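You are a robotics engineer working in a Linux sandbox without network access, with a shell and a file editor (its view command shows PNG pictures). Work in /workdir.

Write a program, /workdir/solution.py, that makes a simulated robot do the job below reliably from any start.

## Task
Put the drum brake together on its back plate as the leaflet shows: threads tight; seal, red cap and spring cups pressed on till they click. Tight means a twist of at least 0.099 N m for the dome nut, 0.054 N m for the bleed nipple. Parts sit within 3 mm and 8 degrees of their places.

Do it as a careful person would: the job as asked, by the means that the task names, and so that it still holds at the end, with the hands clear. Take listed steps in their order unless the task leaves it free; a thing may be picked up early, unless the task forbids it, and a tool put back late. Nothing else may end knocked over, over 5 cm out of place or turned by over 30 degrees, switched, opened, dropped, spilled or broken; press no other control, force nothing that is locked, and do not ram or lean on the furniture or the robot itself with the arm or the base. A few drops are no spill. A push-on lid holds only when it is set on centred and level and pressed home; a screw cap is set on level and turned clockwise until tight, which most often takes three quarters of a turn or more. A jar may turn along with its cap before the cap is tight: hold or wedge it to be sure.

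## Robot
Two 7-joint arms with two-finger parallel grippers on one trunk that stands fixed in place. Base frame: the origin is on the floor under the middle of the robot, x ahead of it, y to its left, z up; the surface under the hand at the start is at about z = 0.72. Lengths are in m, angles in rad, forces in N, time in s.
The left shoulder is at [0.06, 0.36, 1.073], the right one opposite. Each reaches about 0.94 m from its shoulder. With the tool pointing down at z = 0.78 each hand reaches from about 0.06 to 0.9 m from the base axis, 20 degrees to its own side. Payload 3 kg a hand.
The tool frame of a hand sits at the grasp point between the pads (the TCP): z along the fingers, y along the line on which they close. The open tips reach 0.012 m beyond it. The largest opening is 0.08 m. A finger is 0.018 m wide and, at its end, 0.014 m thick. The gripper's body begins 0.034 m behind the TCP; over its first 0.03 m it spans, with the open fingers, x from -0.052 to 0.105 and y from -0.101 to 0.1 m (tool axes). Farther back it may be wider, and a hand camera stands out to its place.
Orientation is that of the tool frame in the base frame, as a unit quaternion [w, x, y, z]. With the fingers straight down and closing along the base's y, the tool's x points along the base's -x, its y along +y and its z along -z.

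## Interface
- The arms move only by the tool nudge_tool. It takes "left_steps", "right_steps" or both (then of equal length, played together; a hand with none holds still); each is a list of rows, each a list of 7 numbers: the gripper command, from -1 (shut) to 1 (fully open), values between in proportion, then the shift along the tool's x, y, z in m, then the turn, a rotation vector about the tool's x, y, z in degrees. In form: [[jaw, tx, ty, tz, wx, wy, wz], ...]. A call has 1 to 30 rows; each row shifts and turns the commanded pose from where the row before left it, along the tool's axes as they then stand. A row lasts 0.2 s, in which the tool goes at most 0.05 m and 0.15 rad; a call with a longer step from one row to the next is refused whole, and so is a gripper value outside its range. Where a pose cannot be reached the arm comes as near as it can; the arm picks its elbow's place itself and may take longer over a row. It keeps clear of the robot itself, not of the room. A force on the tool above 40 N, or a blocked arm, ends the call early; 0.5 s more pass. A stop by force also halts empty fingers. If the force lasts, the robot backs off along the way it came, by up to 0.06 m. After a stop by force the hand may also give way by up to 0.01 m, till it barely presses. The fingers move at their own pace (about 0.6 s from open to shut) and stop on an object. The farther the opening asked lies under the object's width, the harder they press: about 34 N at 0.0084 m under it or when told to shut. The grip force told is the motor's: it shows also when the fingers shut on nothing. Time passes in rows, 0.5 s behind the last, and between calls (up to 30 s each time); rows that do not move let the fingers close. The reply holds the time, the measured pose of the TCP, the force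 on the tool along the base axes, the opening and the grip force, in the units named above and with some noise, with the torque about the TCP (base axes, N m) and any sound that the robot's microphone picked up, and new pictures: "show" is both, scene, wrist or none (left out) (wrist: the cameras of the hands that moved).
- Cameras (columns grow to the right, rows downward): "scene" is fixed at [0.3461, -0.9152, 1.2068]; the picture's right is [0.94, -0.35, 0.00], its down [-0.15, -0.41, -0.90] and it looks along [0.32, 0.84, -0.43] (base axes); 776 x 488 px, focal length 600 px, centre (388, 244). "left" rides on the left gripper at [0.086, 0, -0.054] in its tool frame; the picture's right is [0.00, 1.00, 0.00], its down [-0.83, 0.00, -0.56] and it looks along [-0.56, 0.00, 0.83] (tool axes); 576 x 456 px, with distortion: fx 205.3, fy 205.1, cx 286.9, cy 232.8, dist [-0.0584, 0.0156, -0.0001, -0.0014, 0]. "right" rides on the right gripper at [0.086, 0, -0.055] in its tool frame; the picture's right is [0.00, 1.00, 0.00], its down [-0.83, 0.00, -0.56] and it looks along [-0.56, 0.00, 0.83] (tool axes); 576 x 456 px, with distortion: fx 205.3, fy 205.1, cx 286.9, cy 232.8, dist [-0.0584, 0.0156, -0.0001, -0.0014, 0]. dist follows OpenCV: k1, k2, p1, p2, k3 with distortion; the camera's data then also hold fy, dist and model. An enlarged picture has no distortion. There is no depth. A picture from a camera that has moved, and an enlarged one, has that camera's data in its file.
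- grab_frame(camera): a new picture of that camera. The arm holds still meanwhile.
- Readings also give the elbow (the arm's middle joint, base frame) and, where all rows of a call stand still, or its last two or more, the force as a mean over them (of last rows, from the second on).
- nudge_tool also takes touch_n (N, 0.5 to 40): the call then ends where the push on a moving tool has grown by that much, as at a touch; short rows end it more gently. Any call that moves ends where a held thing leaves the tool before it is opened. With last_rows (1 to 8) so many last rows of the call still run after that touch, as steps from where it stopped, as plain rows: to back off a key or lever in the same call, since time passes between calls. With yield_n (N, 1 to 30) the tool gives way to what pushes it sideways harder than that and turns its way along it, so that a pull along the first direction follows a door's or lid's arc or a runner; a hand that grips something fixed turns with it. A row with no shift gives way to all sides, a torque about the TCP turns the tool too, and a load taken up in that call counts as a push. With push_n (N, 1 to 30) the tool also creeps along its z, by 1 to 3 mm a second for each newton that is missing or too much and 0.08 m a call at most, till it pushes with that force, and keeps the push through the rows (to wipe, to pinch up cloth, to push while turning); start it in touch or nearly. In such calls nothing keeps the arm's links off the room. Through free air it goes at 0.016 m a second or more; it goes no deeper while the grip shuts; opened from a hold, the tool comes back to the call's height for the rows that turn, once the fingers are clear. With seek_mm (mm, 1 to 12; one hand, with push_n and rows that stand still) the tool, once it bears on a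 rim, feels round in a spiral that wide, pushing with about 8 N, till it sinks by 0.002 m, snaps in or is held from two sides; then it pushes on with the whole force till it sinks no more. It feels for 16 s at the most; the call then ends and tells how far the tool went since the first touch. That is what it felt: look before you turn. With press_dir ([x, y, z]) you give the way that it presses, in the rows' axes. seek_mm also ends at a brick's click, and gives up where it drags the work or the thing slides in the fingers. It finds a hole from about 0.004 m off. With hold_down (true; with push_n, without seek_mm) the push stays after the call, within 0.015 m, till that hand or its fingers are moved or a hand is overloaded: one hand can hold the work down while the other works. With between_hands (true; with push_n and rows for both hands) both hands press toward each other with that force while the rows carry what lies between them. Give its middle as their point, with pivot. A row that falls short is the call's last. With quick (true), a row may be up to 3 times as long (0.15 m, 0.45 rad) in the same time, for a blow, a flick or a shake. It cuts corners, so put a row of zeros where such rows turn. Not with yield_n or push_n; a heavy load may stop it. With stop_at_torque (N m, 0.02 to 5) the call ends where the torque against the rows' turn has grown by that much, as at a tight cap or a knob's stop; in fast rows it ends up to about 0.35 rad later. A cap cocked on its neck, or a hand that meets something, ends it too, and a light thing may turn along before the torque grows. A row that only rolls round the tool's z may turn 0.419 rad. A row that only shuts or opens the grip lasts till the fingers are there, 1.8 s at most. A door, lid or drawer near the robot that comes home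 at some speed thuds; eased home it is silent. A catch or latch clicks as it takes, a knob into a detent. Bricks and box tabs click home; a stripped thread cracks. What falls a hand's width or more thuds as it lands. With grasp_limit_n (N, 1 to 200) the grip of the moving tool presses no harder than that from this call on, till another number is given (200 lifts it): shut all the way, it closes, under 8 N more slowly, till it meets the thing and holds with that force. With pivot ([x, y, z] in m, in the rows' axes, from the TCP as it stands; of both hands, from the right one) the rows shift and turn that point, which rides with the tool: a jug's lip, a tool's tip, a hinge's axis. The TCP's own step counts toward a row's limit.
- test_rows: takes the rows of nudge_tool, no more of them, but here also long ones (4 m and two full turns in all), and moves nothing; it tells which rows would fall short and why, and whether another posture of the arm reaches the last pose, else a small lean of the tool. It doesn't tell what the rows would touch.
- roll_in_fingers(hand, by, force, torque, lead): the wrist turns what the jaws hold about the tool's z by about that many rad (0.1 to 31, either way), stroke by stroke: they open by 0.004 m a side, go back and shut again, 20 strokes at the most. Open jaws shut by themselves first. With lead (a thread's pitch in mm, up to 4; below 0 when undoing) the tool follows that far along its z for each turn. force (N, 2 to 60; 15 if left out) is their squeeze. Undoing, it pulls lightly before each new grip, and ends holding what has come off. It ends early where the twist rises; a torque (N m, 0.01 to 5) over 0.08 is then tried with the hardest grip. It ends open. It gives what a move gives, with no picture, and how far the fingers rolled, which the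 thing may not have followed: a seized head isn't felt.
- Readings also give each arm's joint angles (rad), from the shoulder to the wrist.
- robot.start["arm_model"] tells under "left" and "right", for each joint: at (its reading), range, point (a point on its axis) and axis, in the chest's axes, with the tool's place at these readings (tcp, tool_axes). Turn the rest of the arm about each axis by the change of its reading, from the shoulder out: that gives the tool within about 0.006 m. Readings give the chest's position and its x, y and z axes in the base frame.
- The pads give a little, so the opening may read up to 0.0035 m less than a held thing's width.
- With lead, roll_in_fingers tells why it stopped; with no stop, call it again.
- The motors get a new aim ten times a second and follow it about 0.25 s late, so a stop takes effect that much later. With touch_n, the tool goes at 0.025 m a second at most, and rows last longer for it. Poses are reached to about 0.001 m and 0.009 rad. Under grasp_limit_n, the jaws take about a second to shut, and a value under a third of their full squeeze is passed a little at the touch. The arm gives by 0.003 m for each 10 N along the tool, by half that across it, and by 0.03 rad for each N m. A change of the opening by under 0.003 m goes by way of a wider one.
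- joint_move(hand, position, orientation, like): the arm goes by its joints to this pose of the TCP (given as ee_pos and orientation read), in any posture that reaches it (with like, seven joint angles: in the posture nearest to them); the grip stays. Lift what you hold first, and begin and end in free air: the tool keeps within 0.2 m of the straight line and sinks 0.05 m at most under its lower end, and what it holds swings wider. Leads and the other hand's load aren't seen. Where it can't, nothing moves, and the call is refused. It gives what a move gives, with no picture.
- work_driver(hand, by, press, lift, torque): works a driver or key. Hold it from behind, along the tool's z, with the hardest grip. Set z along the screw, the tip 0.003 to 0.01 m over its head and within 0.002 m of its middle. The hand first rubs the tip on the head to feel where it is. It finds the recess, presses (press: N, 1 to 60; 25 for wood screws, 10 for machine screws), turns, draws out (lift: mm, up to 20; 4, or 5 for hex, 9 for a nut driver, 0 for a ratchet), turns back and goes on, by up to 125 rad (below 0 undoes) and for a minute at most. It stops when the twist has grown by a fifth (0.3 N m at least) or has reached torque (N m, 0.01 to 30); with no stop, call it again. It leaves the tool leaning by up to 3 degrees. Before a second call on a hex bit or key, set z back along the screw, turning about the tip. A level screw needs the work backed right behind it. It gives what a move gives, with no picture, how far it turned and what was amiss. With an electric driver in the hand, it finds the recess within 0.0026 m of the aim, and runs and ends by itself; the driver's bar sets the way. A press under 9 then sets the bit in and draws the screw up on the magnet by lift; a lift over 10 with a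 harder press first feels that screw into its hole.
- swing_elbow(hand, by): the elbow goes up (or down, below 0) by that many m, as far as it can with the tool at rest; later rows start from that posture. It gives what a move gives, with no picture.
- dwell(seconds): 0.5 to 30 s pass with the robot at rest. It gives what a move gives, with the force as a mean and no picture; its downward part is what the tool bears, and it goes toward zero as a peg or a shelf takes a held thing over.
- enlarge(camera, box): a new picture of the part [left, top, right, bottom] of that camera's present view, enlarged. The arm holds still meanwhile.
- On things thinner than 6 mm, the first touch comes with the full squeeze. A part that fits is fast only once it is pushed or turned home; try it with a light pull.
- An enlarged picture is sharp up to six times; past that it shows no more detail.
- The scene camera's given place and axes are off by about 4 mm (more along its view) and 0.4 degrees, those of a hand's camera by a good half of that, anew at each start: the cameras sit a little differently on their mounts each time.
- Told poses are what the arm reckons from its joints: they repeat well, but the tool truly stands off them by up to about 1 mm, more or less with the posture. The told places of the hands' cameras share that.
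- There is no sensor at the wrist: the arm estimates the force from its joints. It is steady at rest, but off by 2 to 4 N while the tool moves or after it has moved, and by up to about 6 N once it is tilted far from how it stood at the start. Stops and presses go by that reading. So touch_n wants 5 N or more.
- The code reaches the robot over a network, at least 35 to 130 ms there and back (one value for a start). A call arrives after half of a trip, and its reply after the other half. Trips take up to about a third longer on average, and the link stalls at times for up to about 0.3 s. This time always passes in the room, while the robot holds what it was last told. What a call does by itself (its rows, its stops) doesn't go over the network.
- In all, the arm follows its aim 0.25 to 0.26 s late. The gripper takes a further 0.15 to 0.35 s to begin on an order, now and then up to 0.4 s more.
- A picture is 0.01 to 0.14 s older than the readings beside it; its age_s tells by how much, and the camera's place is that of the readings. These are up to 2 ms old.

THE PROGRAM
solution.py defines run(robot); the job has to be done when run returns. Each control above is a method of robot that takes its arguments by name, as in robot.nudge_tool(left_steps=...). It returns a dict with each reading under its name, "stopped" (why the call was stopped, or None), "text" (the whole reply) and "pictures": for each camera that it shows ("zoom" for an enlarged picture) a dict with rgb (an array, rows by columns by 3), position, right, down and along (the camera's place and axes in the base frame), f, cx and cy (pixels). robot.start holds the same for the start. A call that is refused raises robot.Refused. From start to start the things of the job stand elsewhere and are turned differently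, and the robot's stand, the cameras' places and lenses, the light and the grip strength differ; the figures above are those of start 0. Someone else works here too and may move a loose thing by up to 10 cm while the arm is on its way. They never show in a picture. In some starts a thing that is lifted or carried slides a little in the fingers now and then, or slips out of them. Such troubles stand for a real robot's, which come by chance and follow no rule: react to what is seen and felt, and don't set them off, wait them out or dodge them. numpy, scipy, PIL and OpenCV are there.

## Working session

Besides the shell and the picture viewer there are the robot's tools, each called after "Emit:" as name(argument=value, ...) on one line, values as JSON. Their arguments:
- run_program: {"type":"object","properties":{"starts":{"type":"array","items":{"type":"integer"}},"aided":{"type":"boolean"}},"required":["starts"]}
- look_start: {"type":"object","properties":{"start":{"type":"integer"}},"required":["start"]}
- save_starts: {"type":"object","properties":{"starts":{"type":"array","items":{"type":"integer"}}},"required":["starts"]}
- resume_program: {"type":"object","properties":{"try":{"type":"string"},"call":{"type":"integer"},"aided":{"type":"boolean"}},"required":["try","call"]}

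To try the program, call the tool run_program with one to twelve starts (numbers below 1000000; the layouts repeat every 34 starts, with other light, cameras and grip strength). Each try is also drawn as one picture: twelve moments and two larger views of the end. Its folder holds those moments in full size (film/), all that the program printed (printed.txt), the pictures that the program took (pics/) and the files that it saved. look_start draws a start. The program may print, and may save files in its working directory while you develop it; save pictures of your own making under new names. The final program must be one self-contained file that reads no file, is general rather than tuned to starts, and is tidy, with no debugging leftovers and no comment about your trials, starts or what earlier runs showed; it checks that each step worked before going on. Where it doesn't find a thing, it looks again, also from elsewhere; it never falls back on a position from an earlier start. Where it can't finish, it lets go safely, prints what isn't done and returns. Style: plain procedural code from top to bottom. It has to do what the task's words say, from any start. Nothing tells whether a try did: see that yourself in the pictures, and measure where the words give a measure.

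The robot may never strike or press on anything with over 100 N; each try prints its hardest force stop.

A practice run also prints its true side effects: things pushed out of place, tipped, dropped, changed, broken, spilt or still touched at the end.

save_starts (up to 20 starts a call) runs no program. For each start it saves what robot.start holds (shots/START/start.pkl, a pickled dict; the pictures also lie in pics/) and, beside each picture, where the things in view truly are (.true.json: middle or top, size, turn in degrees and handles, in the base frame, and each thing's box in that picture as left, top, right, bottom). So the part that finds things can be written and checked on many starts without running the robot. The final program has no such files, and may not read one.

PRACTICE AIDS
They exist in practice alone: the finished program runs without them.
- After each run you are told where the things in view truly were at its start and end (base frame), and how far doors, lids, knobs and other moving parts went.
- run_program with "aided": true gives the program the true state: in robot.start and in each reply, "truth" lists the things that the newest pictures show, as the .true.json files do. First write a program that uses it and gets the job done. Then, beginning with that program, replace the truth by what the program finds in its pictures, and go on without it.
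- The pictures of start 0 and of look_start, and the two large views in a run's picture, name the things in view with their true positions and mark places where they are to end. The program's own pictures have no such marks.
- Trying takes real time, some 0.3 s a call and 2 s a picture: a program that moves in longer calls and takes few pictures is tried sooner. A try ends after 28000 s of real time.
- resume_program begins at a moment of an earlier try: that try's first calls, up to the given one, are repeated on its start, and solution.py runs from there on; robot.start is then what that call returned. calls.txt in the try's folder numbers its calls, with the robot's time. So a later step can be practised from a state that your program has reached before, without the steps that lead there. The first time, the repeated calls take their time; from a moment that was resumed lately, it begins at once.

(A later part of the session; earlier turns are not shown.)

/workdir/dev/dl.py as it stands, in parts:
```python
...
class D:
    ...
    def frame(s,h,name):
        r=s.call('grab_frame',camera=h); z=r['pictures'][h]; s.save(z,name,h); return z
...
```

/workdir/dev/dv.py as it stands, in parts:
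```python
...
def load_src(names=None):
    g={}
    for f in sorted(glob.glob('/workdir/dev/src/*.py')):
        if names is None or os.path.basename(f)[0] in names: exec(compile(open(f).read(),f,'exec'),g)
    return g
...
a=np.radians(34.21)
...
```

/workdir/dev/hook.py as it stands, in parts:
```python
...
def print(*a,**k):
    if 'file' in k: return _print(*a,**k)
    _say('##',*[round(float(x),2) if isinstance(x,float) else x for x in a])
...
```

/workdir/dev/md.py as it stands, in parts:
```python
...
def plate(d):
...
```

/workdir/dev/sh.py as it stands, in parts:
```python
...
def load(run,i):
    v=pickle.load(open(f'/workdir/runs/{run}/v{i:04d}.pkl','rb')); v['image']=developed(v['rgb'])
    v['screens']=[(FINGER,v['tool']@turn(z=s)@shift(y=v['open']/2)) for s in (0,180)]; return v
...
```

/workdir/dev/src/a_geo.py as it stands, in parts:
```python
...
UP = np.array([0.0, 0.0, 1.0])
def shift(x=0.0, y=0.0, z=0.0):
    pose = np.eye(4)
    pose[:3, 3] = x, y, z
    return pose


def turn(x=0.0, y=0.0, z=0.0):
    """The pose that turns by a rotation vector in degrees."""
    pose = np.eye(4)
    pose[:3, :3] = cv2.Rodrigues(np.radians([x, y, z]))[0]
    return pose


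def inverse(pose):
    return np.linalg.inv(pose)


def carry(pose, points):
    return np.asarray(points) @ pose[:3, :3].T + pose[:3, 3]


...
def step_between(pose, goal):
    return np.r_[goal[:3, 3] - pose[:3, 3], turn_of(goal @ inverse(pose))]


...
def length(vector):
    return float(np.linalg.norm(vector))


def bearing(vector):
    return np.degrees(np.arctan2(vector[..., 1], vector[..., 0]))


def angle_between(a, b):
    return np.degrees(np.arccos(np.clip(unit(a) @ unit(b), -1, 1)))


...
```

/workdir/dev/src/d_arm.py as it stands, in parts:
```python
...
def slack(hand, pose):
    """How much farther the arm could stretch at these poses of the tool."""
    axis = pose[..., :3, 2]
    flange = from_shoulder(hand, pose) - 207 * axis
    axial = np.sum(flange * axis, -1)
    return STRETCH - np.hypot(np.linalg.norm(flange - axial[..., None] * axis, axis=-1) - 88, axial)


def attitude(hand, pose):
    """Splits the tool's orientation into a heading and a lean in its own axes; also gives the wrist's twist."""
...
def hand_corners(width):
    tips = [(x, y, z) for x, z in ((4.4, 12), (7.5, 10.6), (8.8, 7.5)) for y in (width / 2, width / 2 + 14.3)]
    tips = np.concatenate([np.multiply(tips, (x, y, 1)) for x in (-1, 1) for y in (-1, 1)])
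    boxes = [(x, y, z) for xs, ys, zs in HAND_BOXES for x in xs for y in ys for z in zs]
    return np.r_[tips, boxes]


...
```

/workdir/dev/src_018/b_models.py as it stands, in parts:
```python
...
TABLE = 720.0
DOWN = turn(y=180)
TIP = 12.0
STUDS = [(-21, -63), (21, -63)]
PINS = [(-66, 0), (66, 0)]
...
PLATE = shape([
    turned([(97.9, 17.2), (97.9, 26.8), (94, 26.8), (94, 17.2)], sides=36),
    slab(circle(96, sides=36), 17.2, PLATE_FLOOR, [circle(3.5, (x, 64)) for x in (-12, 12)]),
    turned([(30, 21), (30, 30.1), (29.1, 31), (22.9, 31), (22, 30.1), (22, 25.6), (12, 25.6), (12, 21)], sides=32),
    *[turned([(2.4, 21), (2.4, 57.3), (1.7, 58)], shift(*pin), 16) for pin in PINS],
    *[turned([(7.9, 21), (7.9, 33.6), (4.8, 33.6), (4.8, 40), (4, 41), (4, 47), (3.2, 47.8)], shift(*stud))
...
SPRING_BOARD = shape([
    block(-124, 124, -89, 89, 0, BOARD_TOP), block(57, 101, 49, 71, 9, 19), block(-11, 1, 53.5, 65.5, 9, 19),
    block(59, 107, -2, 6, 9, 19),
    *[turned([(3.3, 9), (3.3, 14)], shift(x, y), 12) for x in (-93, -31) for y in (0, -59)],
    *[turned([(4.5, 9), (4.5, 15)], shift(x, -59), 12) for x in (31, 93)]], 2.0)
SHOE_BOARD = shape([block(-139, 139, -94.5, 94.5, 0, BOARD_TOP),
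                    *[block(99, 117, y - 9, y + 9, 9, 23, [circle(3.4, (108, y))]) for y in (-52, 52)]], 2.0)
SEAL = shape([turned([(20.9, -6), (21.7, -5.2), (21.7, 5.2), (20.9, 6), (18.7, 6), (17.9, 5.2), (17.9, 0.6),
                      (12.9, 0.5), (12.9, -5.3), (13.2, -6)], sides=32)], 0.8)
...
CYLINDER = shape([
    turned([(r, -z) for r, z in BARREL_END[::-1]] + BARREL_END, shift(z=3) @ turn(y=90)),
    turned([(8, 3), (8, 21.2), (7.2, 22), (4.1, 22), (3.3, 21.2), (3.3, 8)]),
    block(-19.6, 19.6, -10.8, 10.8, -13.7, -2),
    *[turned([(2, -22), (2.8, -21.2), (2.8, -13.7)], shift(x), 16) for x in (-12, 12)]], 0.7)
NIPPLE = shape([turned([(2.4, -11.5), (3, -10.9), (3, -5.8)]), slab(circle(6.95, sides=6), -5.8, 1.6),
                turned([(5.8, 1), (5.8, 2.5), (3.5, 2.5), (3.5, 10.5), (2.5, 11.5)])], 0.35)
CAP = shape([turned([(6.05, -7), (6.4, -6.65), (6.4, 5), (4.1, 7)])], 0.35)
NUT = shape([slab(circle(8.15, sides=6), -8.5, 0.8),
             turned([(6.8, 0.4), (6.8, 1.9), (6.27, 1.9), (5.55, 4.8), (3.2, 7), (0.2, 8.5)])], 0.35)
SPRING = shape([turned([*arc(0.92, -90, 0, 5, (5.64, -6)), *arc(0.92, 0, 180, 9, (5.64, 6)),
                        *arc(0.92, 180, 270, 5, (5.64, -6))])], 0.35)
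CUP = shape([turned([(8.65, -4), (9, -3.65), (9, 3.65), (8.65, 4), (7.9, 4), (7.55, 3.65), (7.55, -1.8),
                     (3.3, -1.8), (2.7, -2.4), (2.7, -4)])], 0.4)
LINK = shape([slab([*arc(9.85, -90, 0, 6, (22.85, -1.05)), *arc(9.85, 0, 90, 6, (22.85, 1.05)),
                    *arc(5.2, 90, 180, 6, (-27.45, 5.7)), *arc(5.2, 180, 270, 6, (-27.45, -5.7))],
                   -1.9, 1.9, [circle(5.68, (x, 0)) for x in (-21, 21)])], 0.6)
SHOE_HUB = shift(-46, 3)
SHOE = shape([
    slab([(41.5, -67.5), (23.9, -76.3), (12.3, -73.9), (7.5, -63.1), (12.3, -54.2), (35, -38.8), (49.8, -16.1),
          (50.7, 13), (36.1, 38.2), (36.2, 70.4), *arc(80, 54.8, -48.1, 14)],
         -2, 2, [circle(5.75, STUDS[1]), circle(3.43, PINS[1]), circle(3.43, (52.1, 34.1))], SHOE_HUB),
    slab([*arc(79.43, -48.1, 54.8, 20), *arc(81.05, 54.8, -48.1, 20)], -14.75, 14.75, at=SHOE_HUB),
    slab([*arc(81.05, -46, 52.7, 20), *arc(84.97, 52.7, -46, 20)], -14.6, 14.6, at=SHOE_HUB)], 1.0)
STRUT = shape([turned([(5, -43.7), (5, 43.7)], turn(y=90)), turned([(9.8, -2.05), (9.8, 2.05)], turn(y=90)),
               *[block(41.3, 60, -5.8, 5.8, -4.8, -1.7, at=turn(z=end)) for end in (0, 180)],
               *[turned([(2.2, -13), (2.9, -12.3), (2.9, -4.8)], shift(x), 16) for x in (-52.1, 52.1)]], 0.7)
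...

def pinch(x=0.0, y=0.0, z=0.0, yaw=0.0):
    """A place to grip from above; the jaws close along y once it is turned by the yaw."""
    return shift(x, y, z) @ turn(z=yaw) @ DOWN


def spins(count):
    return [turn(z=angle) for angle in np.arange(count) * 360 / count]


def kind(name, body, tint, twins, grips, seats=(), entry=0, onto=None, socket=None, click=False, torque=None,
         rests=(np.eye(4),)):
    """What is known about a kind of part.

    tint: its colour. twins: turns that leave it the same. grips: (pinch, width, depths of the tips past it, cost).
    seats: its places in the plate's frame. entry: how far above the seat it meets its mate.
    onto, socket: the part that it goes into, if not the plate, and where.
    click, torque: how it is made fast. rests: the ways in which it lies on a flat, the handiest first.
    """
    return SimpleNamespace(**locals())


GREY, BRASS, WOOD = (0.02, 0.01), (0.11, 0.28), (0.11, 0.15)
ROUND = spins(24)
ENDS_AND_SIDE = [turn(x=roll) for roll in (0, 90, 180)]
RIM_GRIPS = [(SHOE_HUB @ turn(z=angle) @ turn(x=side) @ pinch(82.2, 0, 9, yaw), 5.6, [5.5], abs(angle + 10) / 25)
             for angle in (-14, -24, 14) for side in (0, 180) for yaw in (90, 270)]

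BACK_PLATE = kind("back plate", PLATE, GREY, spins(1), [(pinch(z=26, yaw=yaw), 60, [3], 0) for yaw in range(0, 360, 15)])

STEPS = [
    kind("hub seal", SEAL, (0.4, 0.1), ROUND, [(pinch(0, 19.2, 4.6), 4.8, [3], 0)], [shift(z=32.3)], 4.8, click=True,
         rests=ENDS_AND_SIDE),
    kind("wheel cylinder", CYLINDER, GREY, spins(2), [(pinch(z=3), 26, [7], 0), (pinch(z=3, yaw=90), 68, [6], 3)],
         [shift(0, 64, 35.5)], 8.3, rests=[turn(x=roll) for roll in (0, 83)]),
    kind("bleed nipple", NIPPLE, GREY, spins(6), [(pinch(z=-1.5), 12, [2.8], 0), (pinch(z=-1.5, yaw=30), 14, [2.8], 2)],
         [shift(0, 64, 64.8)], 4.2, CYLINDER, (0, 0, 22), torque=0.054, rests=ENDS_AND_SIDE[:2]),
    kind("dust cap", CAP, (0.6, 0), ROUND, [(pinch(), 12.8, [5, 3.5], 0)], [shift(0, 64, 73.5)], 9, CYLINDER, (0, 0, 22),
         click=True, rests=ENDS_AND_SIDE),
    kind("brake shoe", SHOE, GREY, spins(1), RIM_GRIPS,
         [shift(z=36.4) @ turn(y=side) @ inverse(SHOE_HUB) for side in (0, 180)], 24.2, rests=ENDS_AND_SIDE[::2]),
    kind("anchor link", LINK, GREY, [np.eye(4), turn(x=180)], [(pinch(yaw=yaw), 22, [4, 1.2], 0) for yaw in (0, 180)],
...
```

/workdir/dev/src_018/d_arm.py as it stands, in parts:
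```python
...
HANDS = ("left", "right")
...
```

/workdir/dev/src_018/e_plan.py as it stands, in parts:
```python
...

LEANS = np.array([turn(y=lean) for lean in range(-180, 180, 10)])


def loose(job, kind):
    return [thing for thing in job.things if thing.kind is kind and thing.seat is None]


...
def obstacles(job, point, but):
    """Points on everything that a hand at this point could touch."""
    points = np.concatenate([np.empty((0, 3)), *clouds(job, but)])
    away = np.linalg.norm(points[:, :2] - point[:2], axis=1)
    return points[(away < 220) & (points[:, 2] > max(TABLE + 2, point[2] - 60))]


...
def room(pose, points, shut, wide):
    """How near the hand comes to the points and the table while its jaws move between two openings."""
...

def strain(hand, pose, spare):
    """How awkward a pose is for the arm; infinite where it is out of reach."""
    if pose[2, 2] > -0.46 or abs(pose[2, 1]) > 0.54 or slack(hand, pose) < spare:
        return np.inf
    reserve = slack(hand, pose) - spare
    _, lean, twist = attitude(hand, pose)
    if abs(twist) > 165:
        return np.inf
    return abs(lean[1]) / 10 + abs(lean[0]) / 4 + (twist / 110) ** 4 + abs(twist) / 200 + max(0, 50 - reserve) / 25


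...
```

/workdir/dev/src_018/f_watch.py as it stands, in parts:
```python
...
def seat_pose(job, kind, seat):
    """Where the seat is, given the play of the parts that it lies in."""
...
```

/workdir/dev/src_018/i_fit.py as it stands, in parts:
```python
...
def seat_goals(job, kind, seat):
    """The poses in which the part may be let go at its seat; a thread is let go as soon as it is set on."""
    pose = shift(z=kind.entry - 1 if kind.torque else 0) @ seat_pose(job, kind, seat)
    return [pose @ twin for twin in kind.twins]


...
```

```bash
cd /workdir/dev; python3 - <<'EOF'
import re
s=open('src/b_models.py').read()
i=s.index('def pinch(')
s=s[:i]+'''def pinch(x=0.0, y=0.0, z=0.0, yaw=0.0):
    """A place to grip from above; the jaws close along y once it is turned by the yaw."""
    return shift(x, y, z) @ turn(z=yaw) @ DOWN


def grasps(place, width, bites, asides=(0,), cost=0.0, shut=0.0):
    """Poses of the tool in a part's frame, at every lean about the line on which the jaws close.

    bites: how far the tips reach past the place. asides: how far it may lie off the middle of the pads.
    shut: the opening to ask for.
    """
    return [SimpleNamespace(pose=place @ turn(y=lean) @ shift(aside, 0, bite - TIP), width=width, shut=shut,
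                            cost=cost + rank + abs(aside) / 4)
            for lean in range(-180, 180, 10) for rank, bite in enumerate(bites) for aside in asides]


def small_grasps(heights, widths, bites, end_to_end):
    """Grasps across a small round or six-sided part, and by its two ends for when it lies."""
    across = [grasps(pinch(z=height, yaw=30 * corners), width, bites, (0, -2.5, 2.5), rank + 2 * corners)
              for rank, height in enumerate(heights) for corners, width in enumerate(widths)]
    return sum(across, grasps(turn(x=90), end_to_end, [2], cost=4))


def spins(count):
    return [turn(z=angle) for angle in np.arange(count) * 360 / count]


def kind(name, body, tint, twins, grasps=(), seats=(), entry=0, onto=None, socket=None, click=False, torque=None,
         pitch=None, rests=(np.eye(4),)):
    """What is known about a kind of thing.

    tint: its colour. twins: turns that leave it the same. seats: its places in the plate's frame.
    entry: how far above the seat it meets its mate. onto, socket: the part that it goes into, if not the plate,
    and where. click, torque, pitch: how it is made fast. rests: the ways in which it lies, the handiest first.
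    """
    return SimpleNamespace(**locals())


GREY, BRASS, WOOD = (0.02, 0.01), (0.11, 0.28), (0.11, 0.15)
ROUND = spins(24)
ENDS_AND_SIDE = [turn(x=roll) for roll in (0, 90, 180)]

BACK_PLATE = kind("back plate", PLATE, GREY, spins(1), sum((grasps(spin @ pinch(z=26), 60, [3]) for spin in ROUND), []))
BOARDS = [kind("shoe board", SHOE_BOARD, WOOD, spins(1)), kind("spring board", SPRING_BOARD, WOOD, spins(1))]

STEPS = [
    kind("hub seal", SEAL, (0.4, 0.1), ROUND,
         grasps(pinch(0, 19.2, 4.6), 4.8, [3]) + grasps(pinch(), 42, [2.5, 1], (0, -2.5, 2.5), 14, shut=40.5)
         + grasps(shift(y=16) @ turn(x=90), 12, [2], cost=14, shut=9),
         [shift(z=32.3)], 4.8, click=True, rests=ENDS_AND_SIDE),
    kind("wheel cylinder", CYLINDER, GREY, spins(2),
         grasps(pinch(z=3), 26, [7, 4]) + grasps(pinch(z=3, yaw=90), 68, [6, 3], cost=3),
         [shift(0, 64, 35.5)], 8.3, rests=[turn(x=roll) for roll in (0, 83)]),
    kind("bleed nipple", NIPPLE, GREY, spins(6), small_grasps([-1.5, 0.5], [12, 13.9], [2.8, 1.5], 23),
         [shift(0, 64, 64.1)], 4.9, CYLINDER, (0, 0, 22), torque=0.054, pitch=0.7, rests=ENDS_AND_SIDE[:2]),
    kind("dust cap", CAP, (0.6, 0), ROUND, small_grasps([0, 2.5], [12.8], [5, 3.5, 2], 14),
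         [shift(0, 64, 73.5)], 9, CYLINDER, (0, 0, 22), click=True, rests=ENDS_AND_SIDE),
    kind("brake shoe", SHOE, GREY, spins(1),
         sum((grasps(SHOE_HUB @ turn(z=angle) @ turn(x=side) @ pinch(82.2, 0, 9, yaw), 5.6, [5.5], cost=abs(angle + 10) / 25)
              for angle in (-14, -24, 14) for side in (0, 180) for yaw in (90, 270)), []),
         [shift(z=36.4) @ turn(y=side) @ inverse(SHOE_HUB) for side in (0, 180)], 24.2, rests=ENDS_AND_SIDE[::2]),
    kind("anchor link", LINK, GREY, [np.eye(4), turn(x=180)],
         grasps(pinch(), 22, [4, 1.2, 0.5]) + grasps(pinch(yaw=180), 22, [4, 1.2, 0.5]), [shift(0, -63, 40.5)], 10),
    kind("dome nut", NUT, BRASS, spins(6), small_grasps([-3.5, -1], [14, 16.3], [3.5, 2], 17),
         [shift(*stud, 50.8) for stud in STUDS], 6.1, torque=0.099, pitch=1.0, rests=ENDS_AND_SIDE[:2]),
    kind("adjuster strut", STRUT, BRASS, spins(2), grasps(pinch(yaw=90), 4, [-5.5]), [shift(0, 34.1, 43.2)], 8.2,
         SHOE, carry(SHOE_HUB, (52.1, 34.1, 0)), rests=[turn(x=roll) for roll in (0, 50, 100, 140, 180)]),
    kind("steady spring", SPRING, (-0.1, -0.3), [spin @ turn(y=end) for spin in ROUND for end in (0, 180)],
         small_grasps([1, 3.5], [13], [4, 2.3], 14), [shift(*pin, 45.4) for pin in PINS], 19.6, rests=ENDS_AND_SIDE[:2]),
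    kind("spring cup", CUP, GREY, ROUND, small_grasps([0], [18], [3, 1.8], 8), [shift(*pin, 56) for pin in PINS], 6,
         click=True, rests=ENDS_AND_SIDE)]
'''
open('src/b_models.py','w').write(s)

s=open('src/e_plan.py').read()
s=s.replace('''LEANS = np.array([turn(y=lean) for lean in range(-180, 180, 10)])


''','''SHUT_HAND = hand_corners(0)


''')
i=s.index('def strain(')
s=s[:i]+'''def strain(hand, poses, spare):
    """How awkward poses are for the arm; infinite where they are out of reach or on the table."""
    reserve = slack(hand, poses) - spare
    _, lean, twist = attitude(hand, poses)
    lowest = poses[..., 2, 3] + (poses[..., 2, :3] @ SHUT_HAND.T).min(-1)
    possible = (poses[..., 2, 2] < -0.46) & (abs(poses[..., 2, 1]) < 0.54) & (abs(twist) < 165)
    cost = abs(lean) @ (1 / 4, 1 / 10, 0) + (twist / 110) ** 4 + abs(twist) / 200 + np.maximum(0, 50 - reserve) / 25
    return np.where(possible & (reserve > 0) & (lowest > TABLE + 1), cost, np.inf)


def shunned(job, hand, pose):
    """A cost for poses like those that went wrong before."""
    steps = [step_between(pose, failure.pose) for failure in job.failures if failure.hand == hand]
    return 4 * sum(length(step[:3]) < 20 and length(step[3:]) < 20 for step in steps)


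def cramped(clearance):
    return max(0, 4 - clearance) * 0.6 if clearance > 1 else np.inf


def landing(job, hold, goals, spare):
    """The best of these poses for the held thing, with its cost."""
    poses = np.array(goals) @ inverse(hold.place)
    strains = strain(hold.hand, poses, spare)
    points = obstacles(job, goals[0][:3, 3], hold.thing)
    least, best = np.inf, None
    for index in np.argsort(strains):
        if strains[index] >= least:
            break
        cost = strains[index] + cramped(room(poses[index], points, hold.width, hold.width + 6))
        cost += shunned(job, hold.hand, poses[index])
        if cost < least:
            least, best = cost, goals[index]
    return least, best


def reachable_grasps(kind, start, goals, spare, hands):
    """Grasps that an arm reaches at the start and at a goal, each with the least that it can cost, cheapest first."""
    places = np.array([grasp.pose for grasp in kind.grasps])
    options = []
    for hand in hands:
        picks = strain(hand, start @ np.array(kind.twins)[:, None] @ places, 8) + [grasp.cost for grasp in kind.grasps]
        usable = np.flatnonzero(picks.min(0) < np.inf)
        for index, put in zip(usable, strain(hand, np.array(goals)[:, None] @ places[usable], spare).min(0)):
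            options += [(pick + put, pick, hand, kind.grasps[index], twin)
                        for pick, twin in zip(picks[:, index], kind.twins) if pick + put < np.inf]
    return sorted(options, key=lambda option: option[0])


def best_hold(job, thing, start, goals, spare=25, hands=HANDS, suits=lambda pose: True):
    """The hold that takes the thing from the start to one of the goals most easily, and its cost."""
    points, own = obstacles(job, start[:3, 3], thing), carry(start, thing.body["cloud"])
    least, best, landings = np.inf, None, {}
    for bound, pick, hand, grasp, twin in reachable_grasps(thing.kind, start, goals, spare, hands):
        if bound >= least:
            break
        hold = SimpleNamespace(hand=hand, thing=thing, twin=twin, width=grasp.width, shut=grasp.shut,
                               pose=start @ twin @ grasp.pose, place=inverse(grasp.pose))
        if (hand, id(grasp)) not in landings:
            landings[hand, id(grasp)] = landing(job, hold, goals, spare)[0]
        for play in 12, 7:
            wide = min(grasp.width + play, 80)
            cost = pick + landings[hand, id(grasp)] + (12 - play) / 5
            if cost < least and suits(hold.pose):
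                cost += cramped(room(hold.pose, points, grasp.width, wide)) + shunned(job, hand, hold.pose)
                if cost < least and room(hold.pose, own, grasp.width + 4, wide) > 0.3:
                    least, best, hold.wide = cost, hold, wide
    return least, best
'''
open('src/e_plan.py','w').write(s)
EOF
cat > pl.py <<'EOF'
"""offline planner harness: job from a logged view"""
from dv import *
g=load_src(); globals().update({k:v for k,v in g.items() if not k.startswith('__')})
KIND={k.name:k for k in [BACK_PLATE]+BOARDS+STEPS}
def job_of(run,vid=None):
    f=f'/workdir/runs/{run}/v{vid:04d}.pkl' if vid else sorted(glob.glob(f'/workdir/runs/{run}/v*.pkl'))[-1]
    v=pickle.load(open(f,'rb')); job=SimpleNamespace(things=[],held=None,failures=[])
    for n,p,s in v['things']:
        k=KIND[n] if n else BOARDS[0] if p[1,3]>0 else BOARDS[1]
        job.things.append(SimpleNamespace(kind=k,body=k.body,pose=p,seat=True if s else None,missing=False))
    job.plate=loose(job,BACK_PLATE)[0]
    for t in job.things:
        if t.seat: t.seat=inverse(job.plate.pose)@t.pose
    return job
def show(job,th,goals,tag='',start=None):
    t0=time.time(); start=th.pose if start is None else start; tot,h=best_hold(job,th,start,goals,25)
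    if not h: print(f'  {tag} {th.kind.name:15s}{start[:3,3].round()} NONE tilt {angle_between(start[:3,2],UP):.0f} {time.time()-t0:.1f}s'); return None,None
    c,goal=landing(job,h,goals,25); a=attitude(h.hand,h.pose); b=attitude(h.hand,goal@inverse(h.place))
    print(f'  {tag} {th.kind.name:15s}{start[:3,3].round()} {h.hand:5s} w{h.width:.0f}/{h.wide:.0f} cost {tot-c:.1f}+{c:.1f} pick tw{a[2]:.0f} lean{a[1][:2].round()} put tw{b[2]:.0f} lean{b[1][:2].round()} goal tilt {angle_between(goal[:3,2],UP):.0f} place {h.place[:3,3].round(1)} {time.time()-t0:.1f}s')
    return h,goal
EOF
cat > t19.py <<'EOF'
from pl import *
for run in sys.argv[1:]:
    job=job_of(run); print(run, job.plate.pose[:3,3].round(), round(bearing(job.plate.pose[:3,0])))
    for k in STEPS:
        done=[t for t in job.things if t.kind is k and t.seat is not None]
        for seat in k.seats[len(done):]:
            th=[t for t in loose(job,k) if len(k.twins)>1 or (t.pose[2,2]>0)==(seat[2,2]>0)][0]
            show(job,th,seat_goals(job,k,seat))
            th.pose=seat_pose(job,k,seat); th.seat=inverse(job.plate.pose)@th.pose
EOF
python3 t19.py 018_start14 018_start17 018_start18
```

```text
018_start14 [621.  43. 721.] -91
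   bleed nipple   [593. -83. 726.] right w14/21 cost 10.6+7.3 pick tw-15 lean[ -1. -29.] put tw101 lean[-0. 60.] goal tilt 0 place [-2.9 -0.  10.8] 0.6s
   dust cap       [ 560. -241.  727.] right w13/25 cost 1.0+1.3 pick tw-4 lean[-0. -0.] put tw-4 lean[-0.  0.] goal tilt 0 place [0.  0.  9.5] 0.2s
   brake shoe     [653. 388. 744.] left  w6/18 cost 0.4+0.5 pick tw44 lean[-0. -0.] put tw66 lean[0. 0.] goal tilt 0 place [-8.2 36.8 15.5] 0.0s
   brake shoe     [634. 478. 744.] left  w6/18 cost 0.5+0.7 pick tw56 lean[ 0. -0.] put tw81 lean[0. 0.] goal tilt 180 place [ -8.2 -36.8  15.5] 0.0s
   anchor link    [ 705. -283.  741.] right w22/34 cost 0.2+0.3 pick tw38 lean[-0.  0.] put tw5 lean[-0.  0.] goal tilt 180 place [0. 0. 8.] 0.0s
   dome nut       [778. -62. 728.] right w14/26 cost 3.8+1.0 pick tw14 lean[ -0. -10.] put tw4 lean[ -0. -10.] goal tilt 0 place [-0.2  0.   7.5] 0.3s
   dome nut       [ 772. -381.  728.] right w14/26 cost 1.4+0.1 pick tw-13 lean[-0. -0.] put tw6 lean[-0.  0.] goal tilt 0 place [-0.   0.   7.5] 0.0s
   adjuster strut [652. 204. 730.] left  w4/16 cost 1.2+5.5 pick tw-35 lean[ 0. -9.] put tw-108 lean[-0. 40.] goal tilt 0 place [ 0.  -0.  17.5] 0.0s
   steady spring  [525. 211. 727.] left  w13/25 cost 0.7+0.5 pick tw-6 lean[-0. -0.] put tw-22 lean[ 0. -0.] goal tilt 0 place [2.5 0.  9. ] 0.5s
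   steady spring  [ 765. -162.  736.] right w13/25 cost 0.6+0.4 pick tw-5 lean[-0. -0.] put tw13 lean[-0.  0.] goal tilt 0 place [2.5 0.  9. ] 0.2s
   spring cup     [ 645. -231.  739.] right w18/30 cost 0.1+0.9 pick tw-12 lean[-0. -0.] put tw4 lean[-0.  0.] goal tilt 0 place [-0.  0.  9.] 0.0s
   spring cup     [ 645. -293.  739.] right w18/30 cost 0.0+0.7 pick tw-7 lean[-0. -0.] put tw13 lean[-0.  0.] goal tilt 0 place [-0.  0.  9.] 0.1s
018_start17 [631. -22. 721.] -152
   dome nut       [ 449. -182.  749.] right w16/28 cost 7.5+4.7 pick tw-9 lean[ 0. 53.] put tw-83 lean[  0. -40.] goal tilt 0 place [-2.2  0.   5.8] 0.2s
   dome nut       [ 648. -216.  728.] NONE tilt 91 0.0s
   adjuster strut [632. 120. 747.] left  w4/16 cost 1.6+0.1 pick tw-23 lean[-5. -2.] put tw18 lean[ 0. -0.] goal tilt 0 place [-0.  -0.  17.5] 0.0s
   steady spring  [ 500. -102.  727.] right w13/25 cost 0.7+0.7 pick tw-13 lean[-0. -0.] put tw-48 lean[0. 0.] goal tilt 0 place [-2.5  0.   9. ] 0.6s
   steady spring  [ 577. -197.  727.] right w13/25 cost 0.7+0.8 pick tw5 lean[-0. -0.] put tw-48 lean[0. 0.] goal tilt 0 place [2.5 0.  9. ] 0.4s
   spring cup     [ 595. -381.  739.] right w18/30 cost 0.0+1.0 pick tw2 lean[-0. -0.] put tw-48 lean[0. 0.] goal tilt 0 place [-0.  0.  9.] 0.1s
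   spring cup     [ 595. -443.  739.] right w18/30 cost 0.0+1.1 pick tw-6 lean[-0. -0.] put tw-48 lean[0. 0.] goal tilt 0 place [-0.  0.  9.] 0.1s
018_start18 [545.  33. 720.] 24
   hub seal       [ 715. -249.  735.] NONE tilt 0 1.7s
   wheel cylinder [ 517. -316.  742.] right w26/38 cost 0.0+0.5 pick tw2 lean[-0. -0.] put tw-66 lean[-0. -0.] goal tilt 0 place [0. 0. 8.] 0.0s
   bleed nipple   [ 621. -174.  740.] right w12/24 cost 0.2+0.0 pick tw34 lean[-0. -0.] put tw-6 lean[-0. -0.] goal tilt 0 place [-0.   0.   7.7] 0.0s
   dust cap       [747.   2. 727.] left  w13/25 cost 2.5+0.7 pick tw-0 lean[-0. -0.] put tw-6 lean[-0. -0.] goal tilt 0 place [0.  0.  9.5] 0.3s
   brake shoe     [655. 272. 745.] left  w6/18 cost 5.9+0.1 pick tw158 lean[0. 1.] put tw-15 lean[-0. -0.] goal tilt 0 place [ 16.  -39.   15.5] 0.0s
   brake shoe     [655. 418. 744.] left  w6/18 cost 2.6+0.3 pick tw-120 lean[-0.  0.] put tw45 lean[-0. -0.] goal tilt 180 place [16.  39.  15.5] 0.0s
   anchor link    [ 655. -333.  741.] right w22/34 cost 0.2+2.6 pick tw42 lean[-0.  0.] put tw126 lean[-0.  0.] goal tilt 180 place [0. 0. 8.] 0.0s
   dome nut       [ 616. -111.  727.] NONE tilt 90 1.0s
   dome nut       [ 795. -226.  728.] right w14/26 cost 1.8+0.0 pick tw-15 lean[-0. -0.] put tw6 lean[-0. -0.] goal tilt 0 place [-0.   0.   7.5] 0.0s
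   adjuster strut [755. 106. 731.] left  w4/16 cost 0.3+0.1 pick tw-42 lean[-0. -0.] put tw11 lean[-0. -0.] goal tilt 0 place [-0.  -0.  17.5] 0.0s
   steady spring  [ 557. -123.  724.] NONE tilt 93 0.0s
   steady spring  [834.  42. 727.] left  w13/25 cost 5.4+3.2 pick tw31 lean[ -0. -20.] put tw98 lean[ -0. -20.] goal tilt 0 place [-1.3  0.  11.3] 1.1s
   spring cup     [ 595. -281.  739.] right w18/30 cost 0.0+1.0 pick tw-8 lean[-0. -0.] put tw-62 lean[-0. -0.] goal tilt 0 place [-0.  0.  9.] 0.1s
   spring cup     [ 595. -343.  739.] right w18/30 cost 0.0+1.0 pick tw-2 lean[-0. -0.] put tw-59 lean[-0. -0.] goal tilt 0 place [-0.  0.  9.] 0.1s
```

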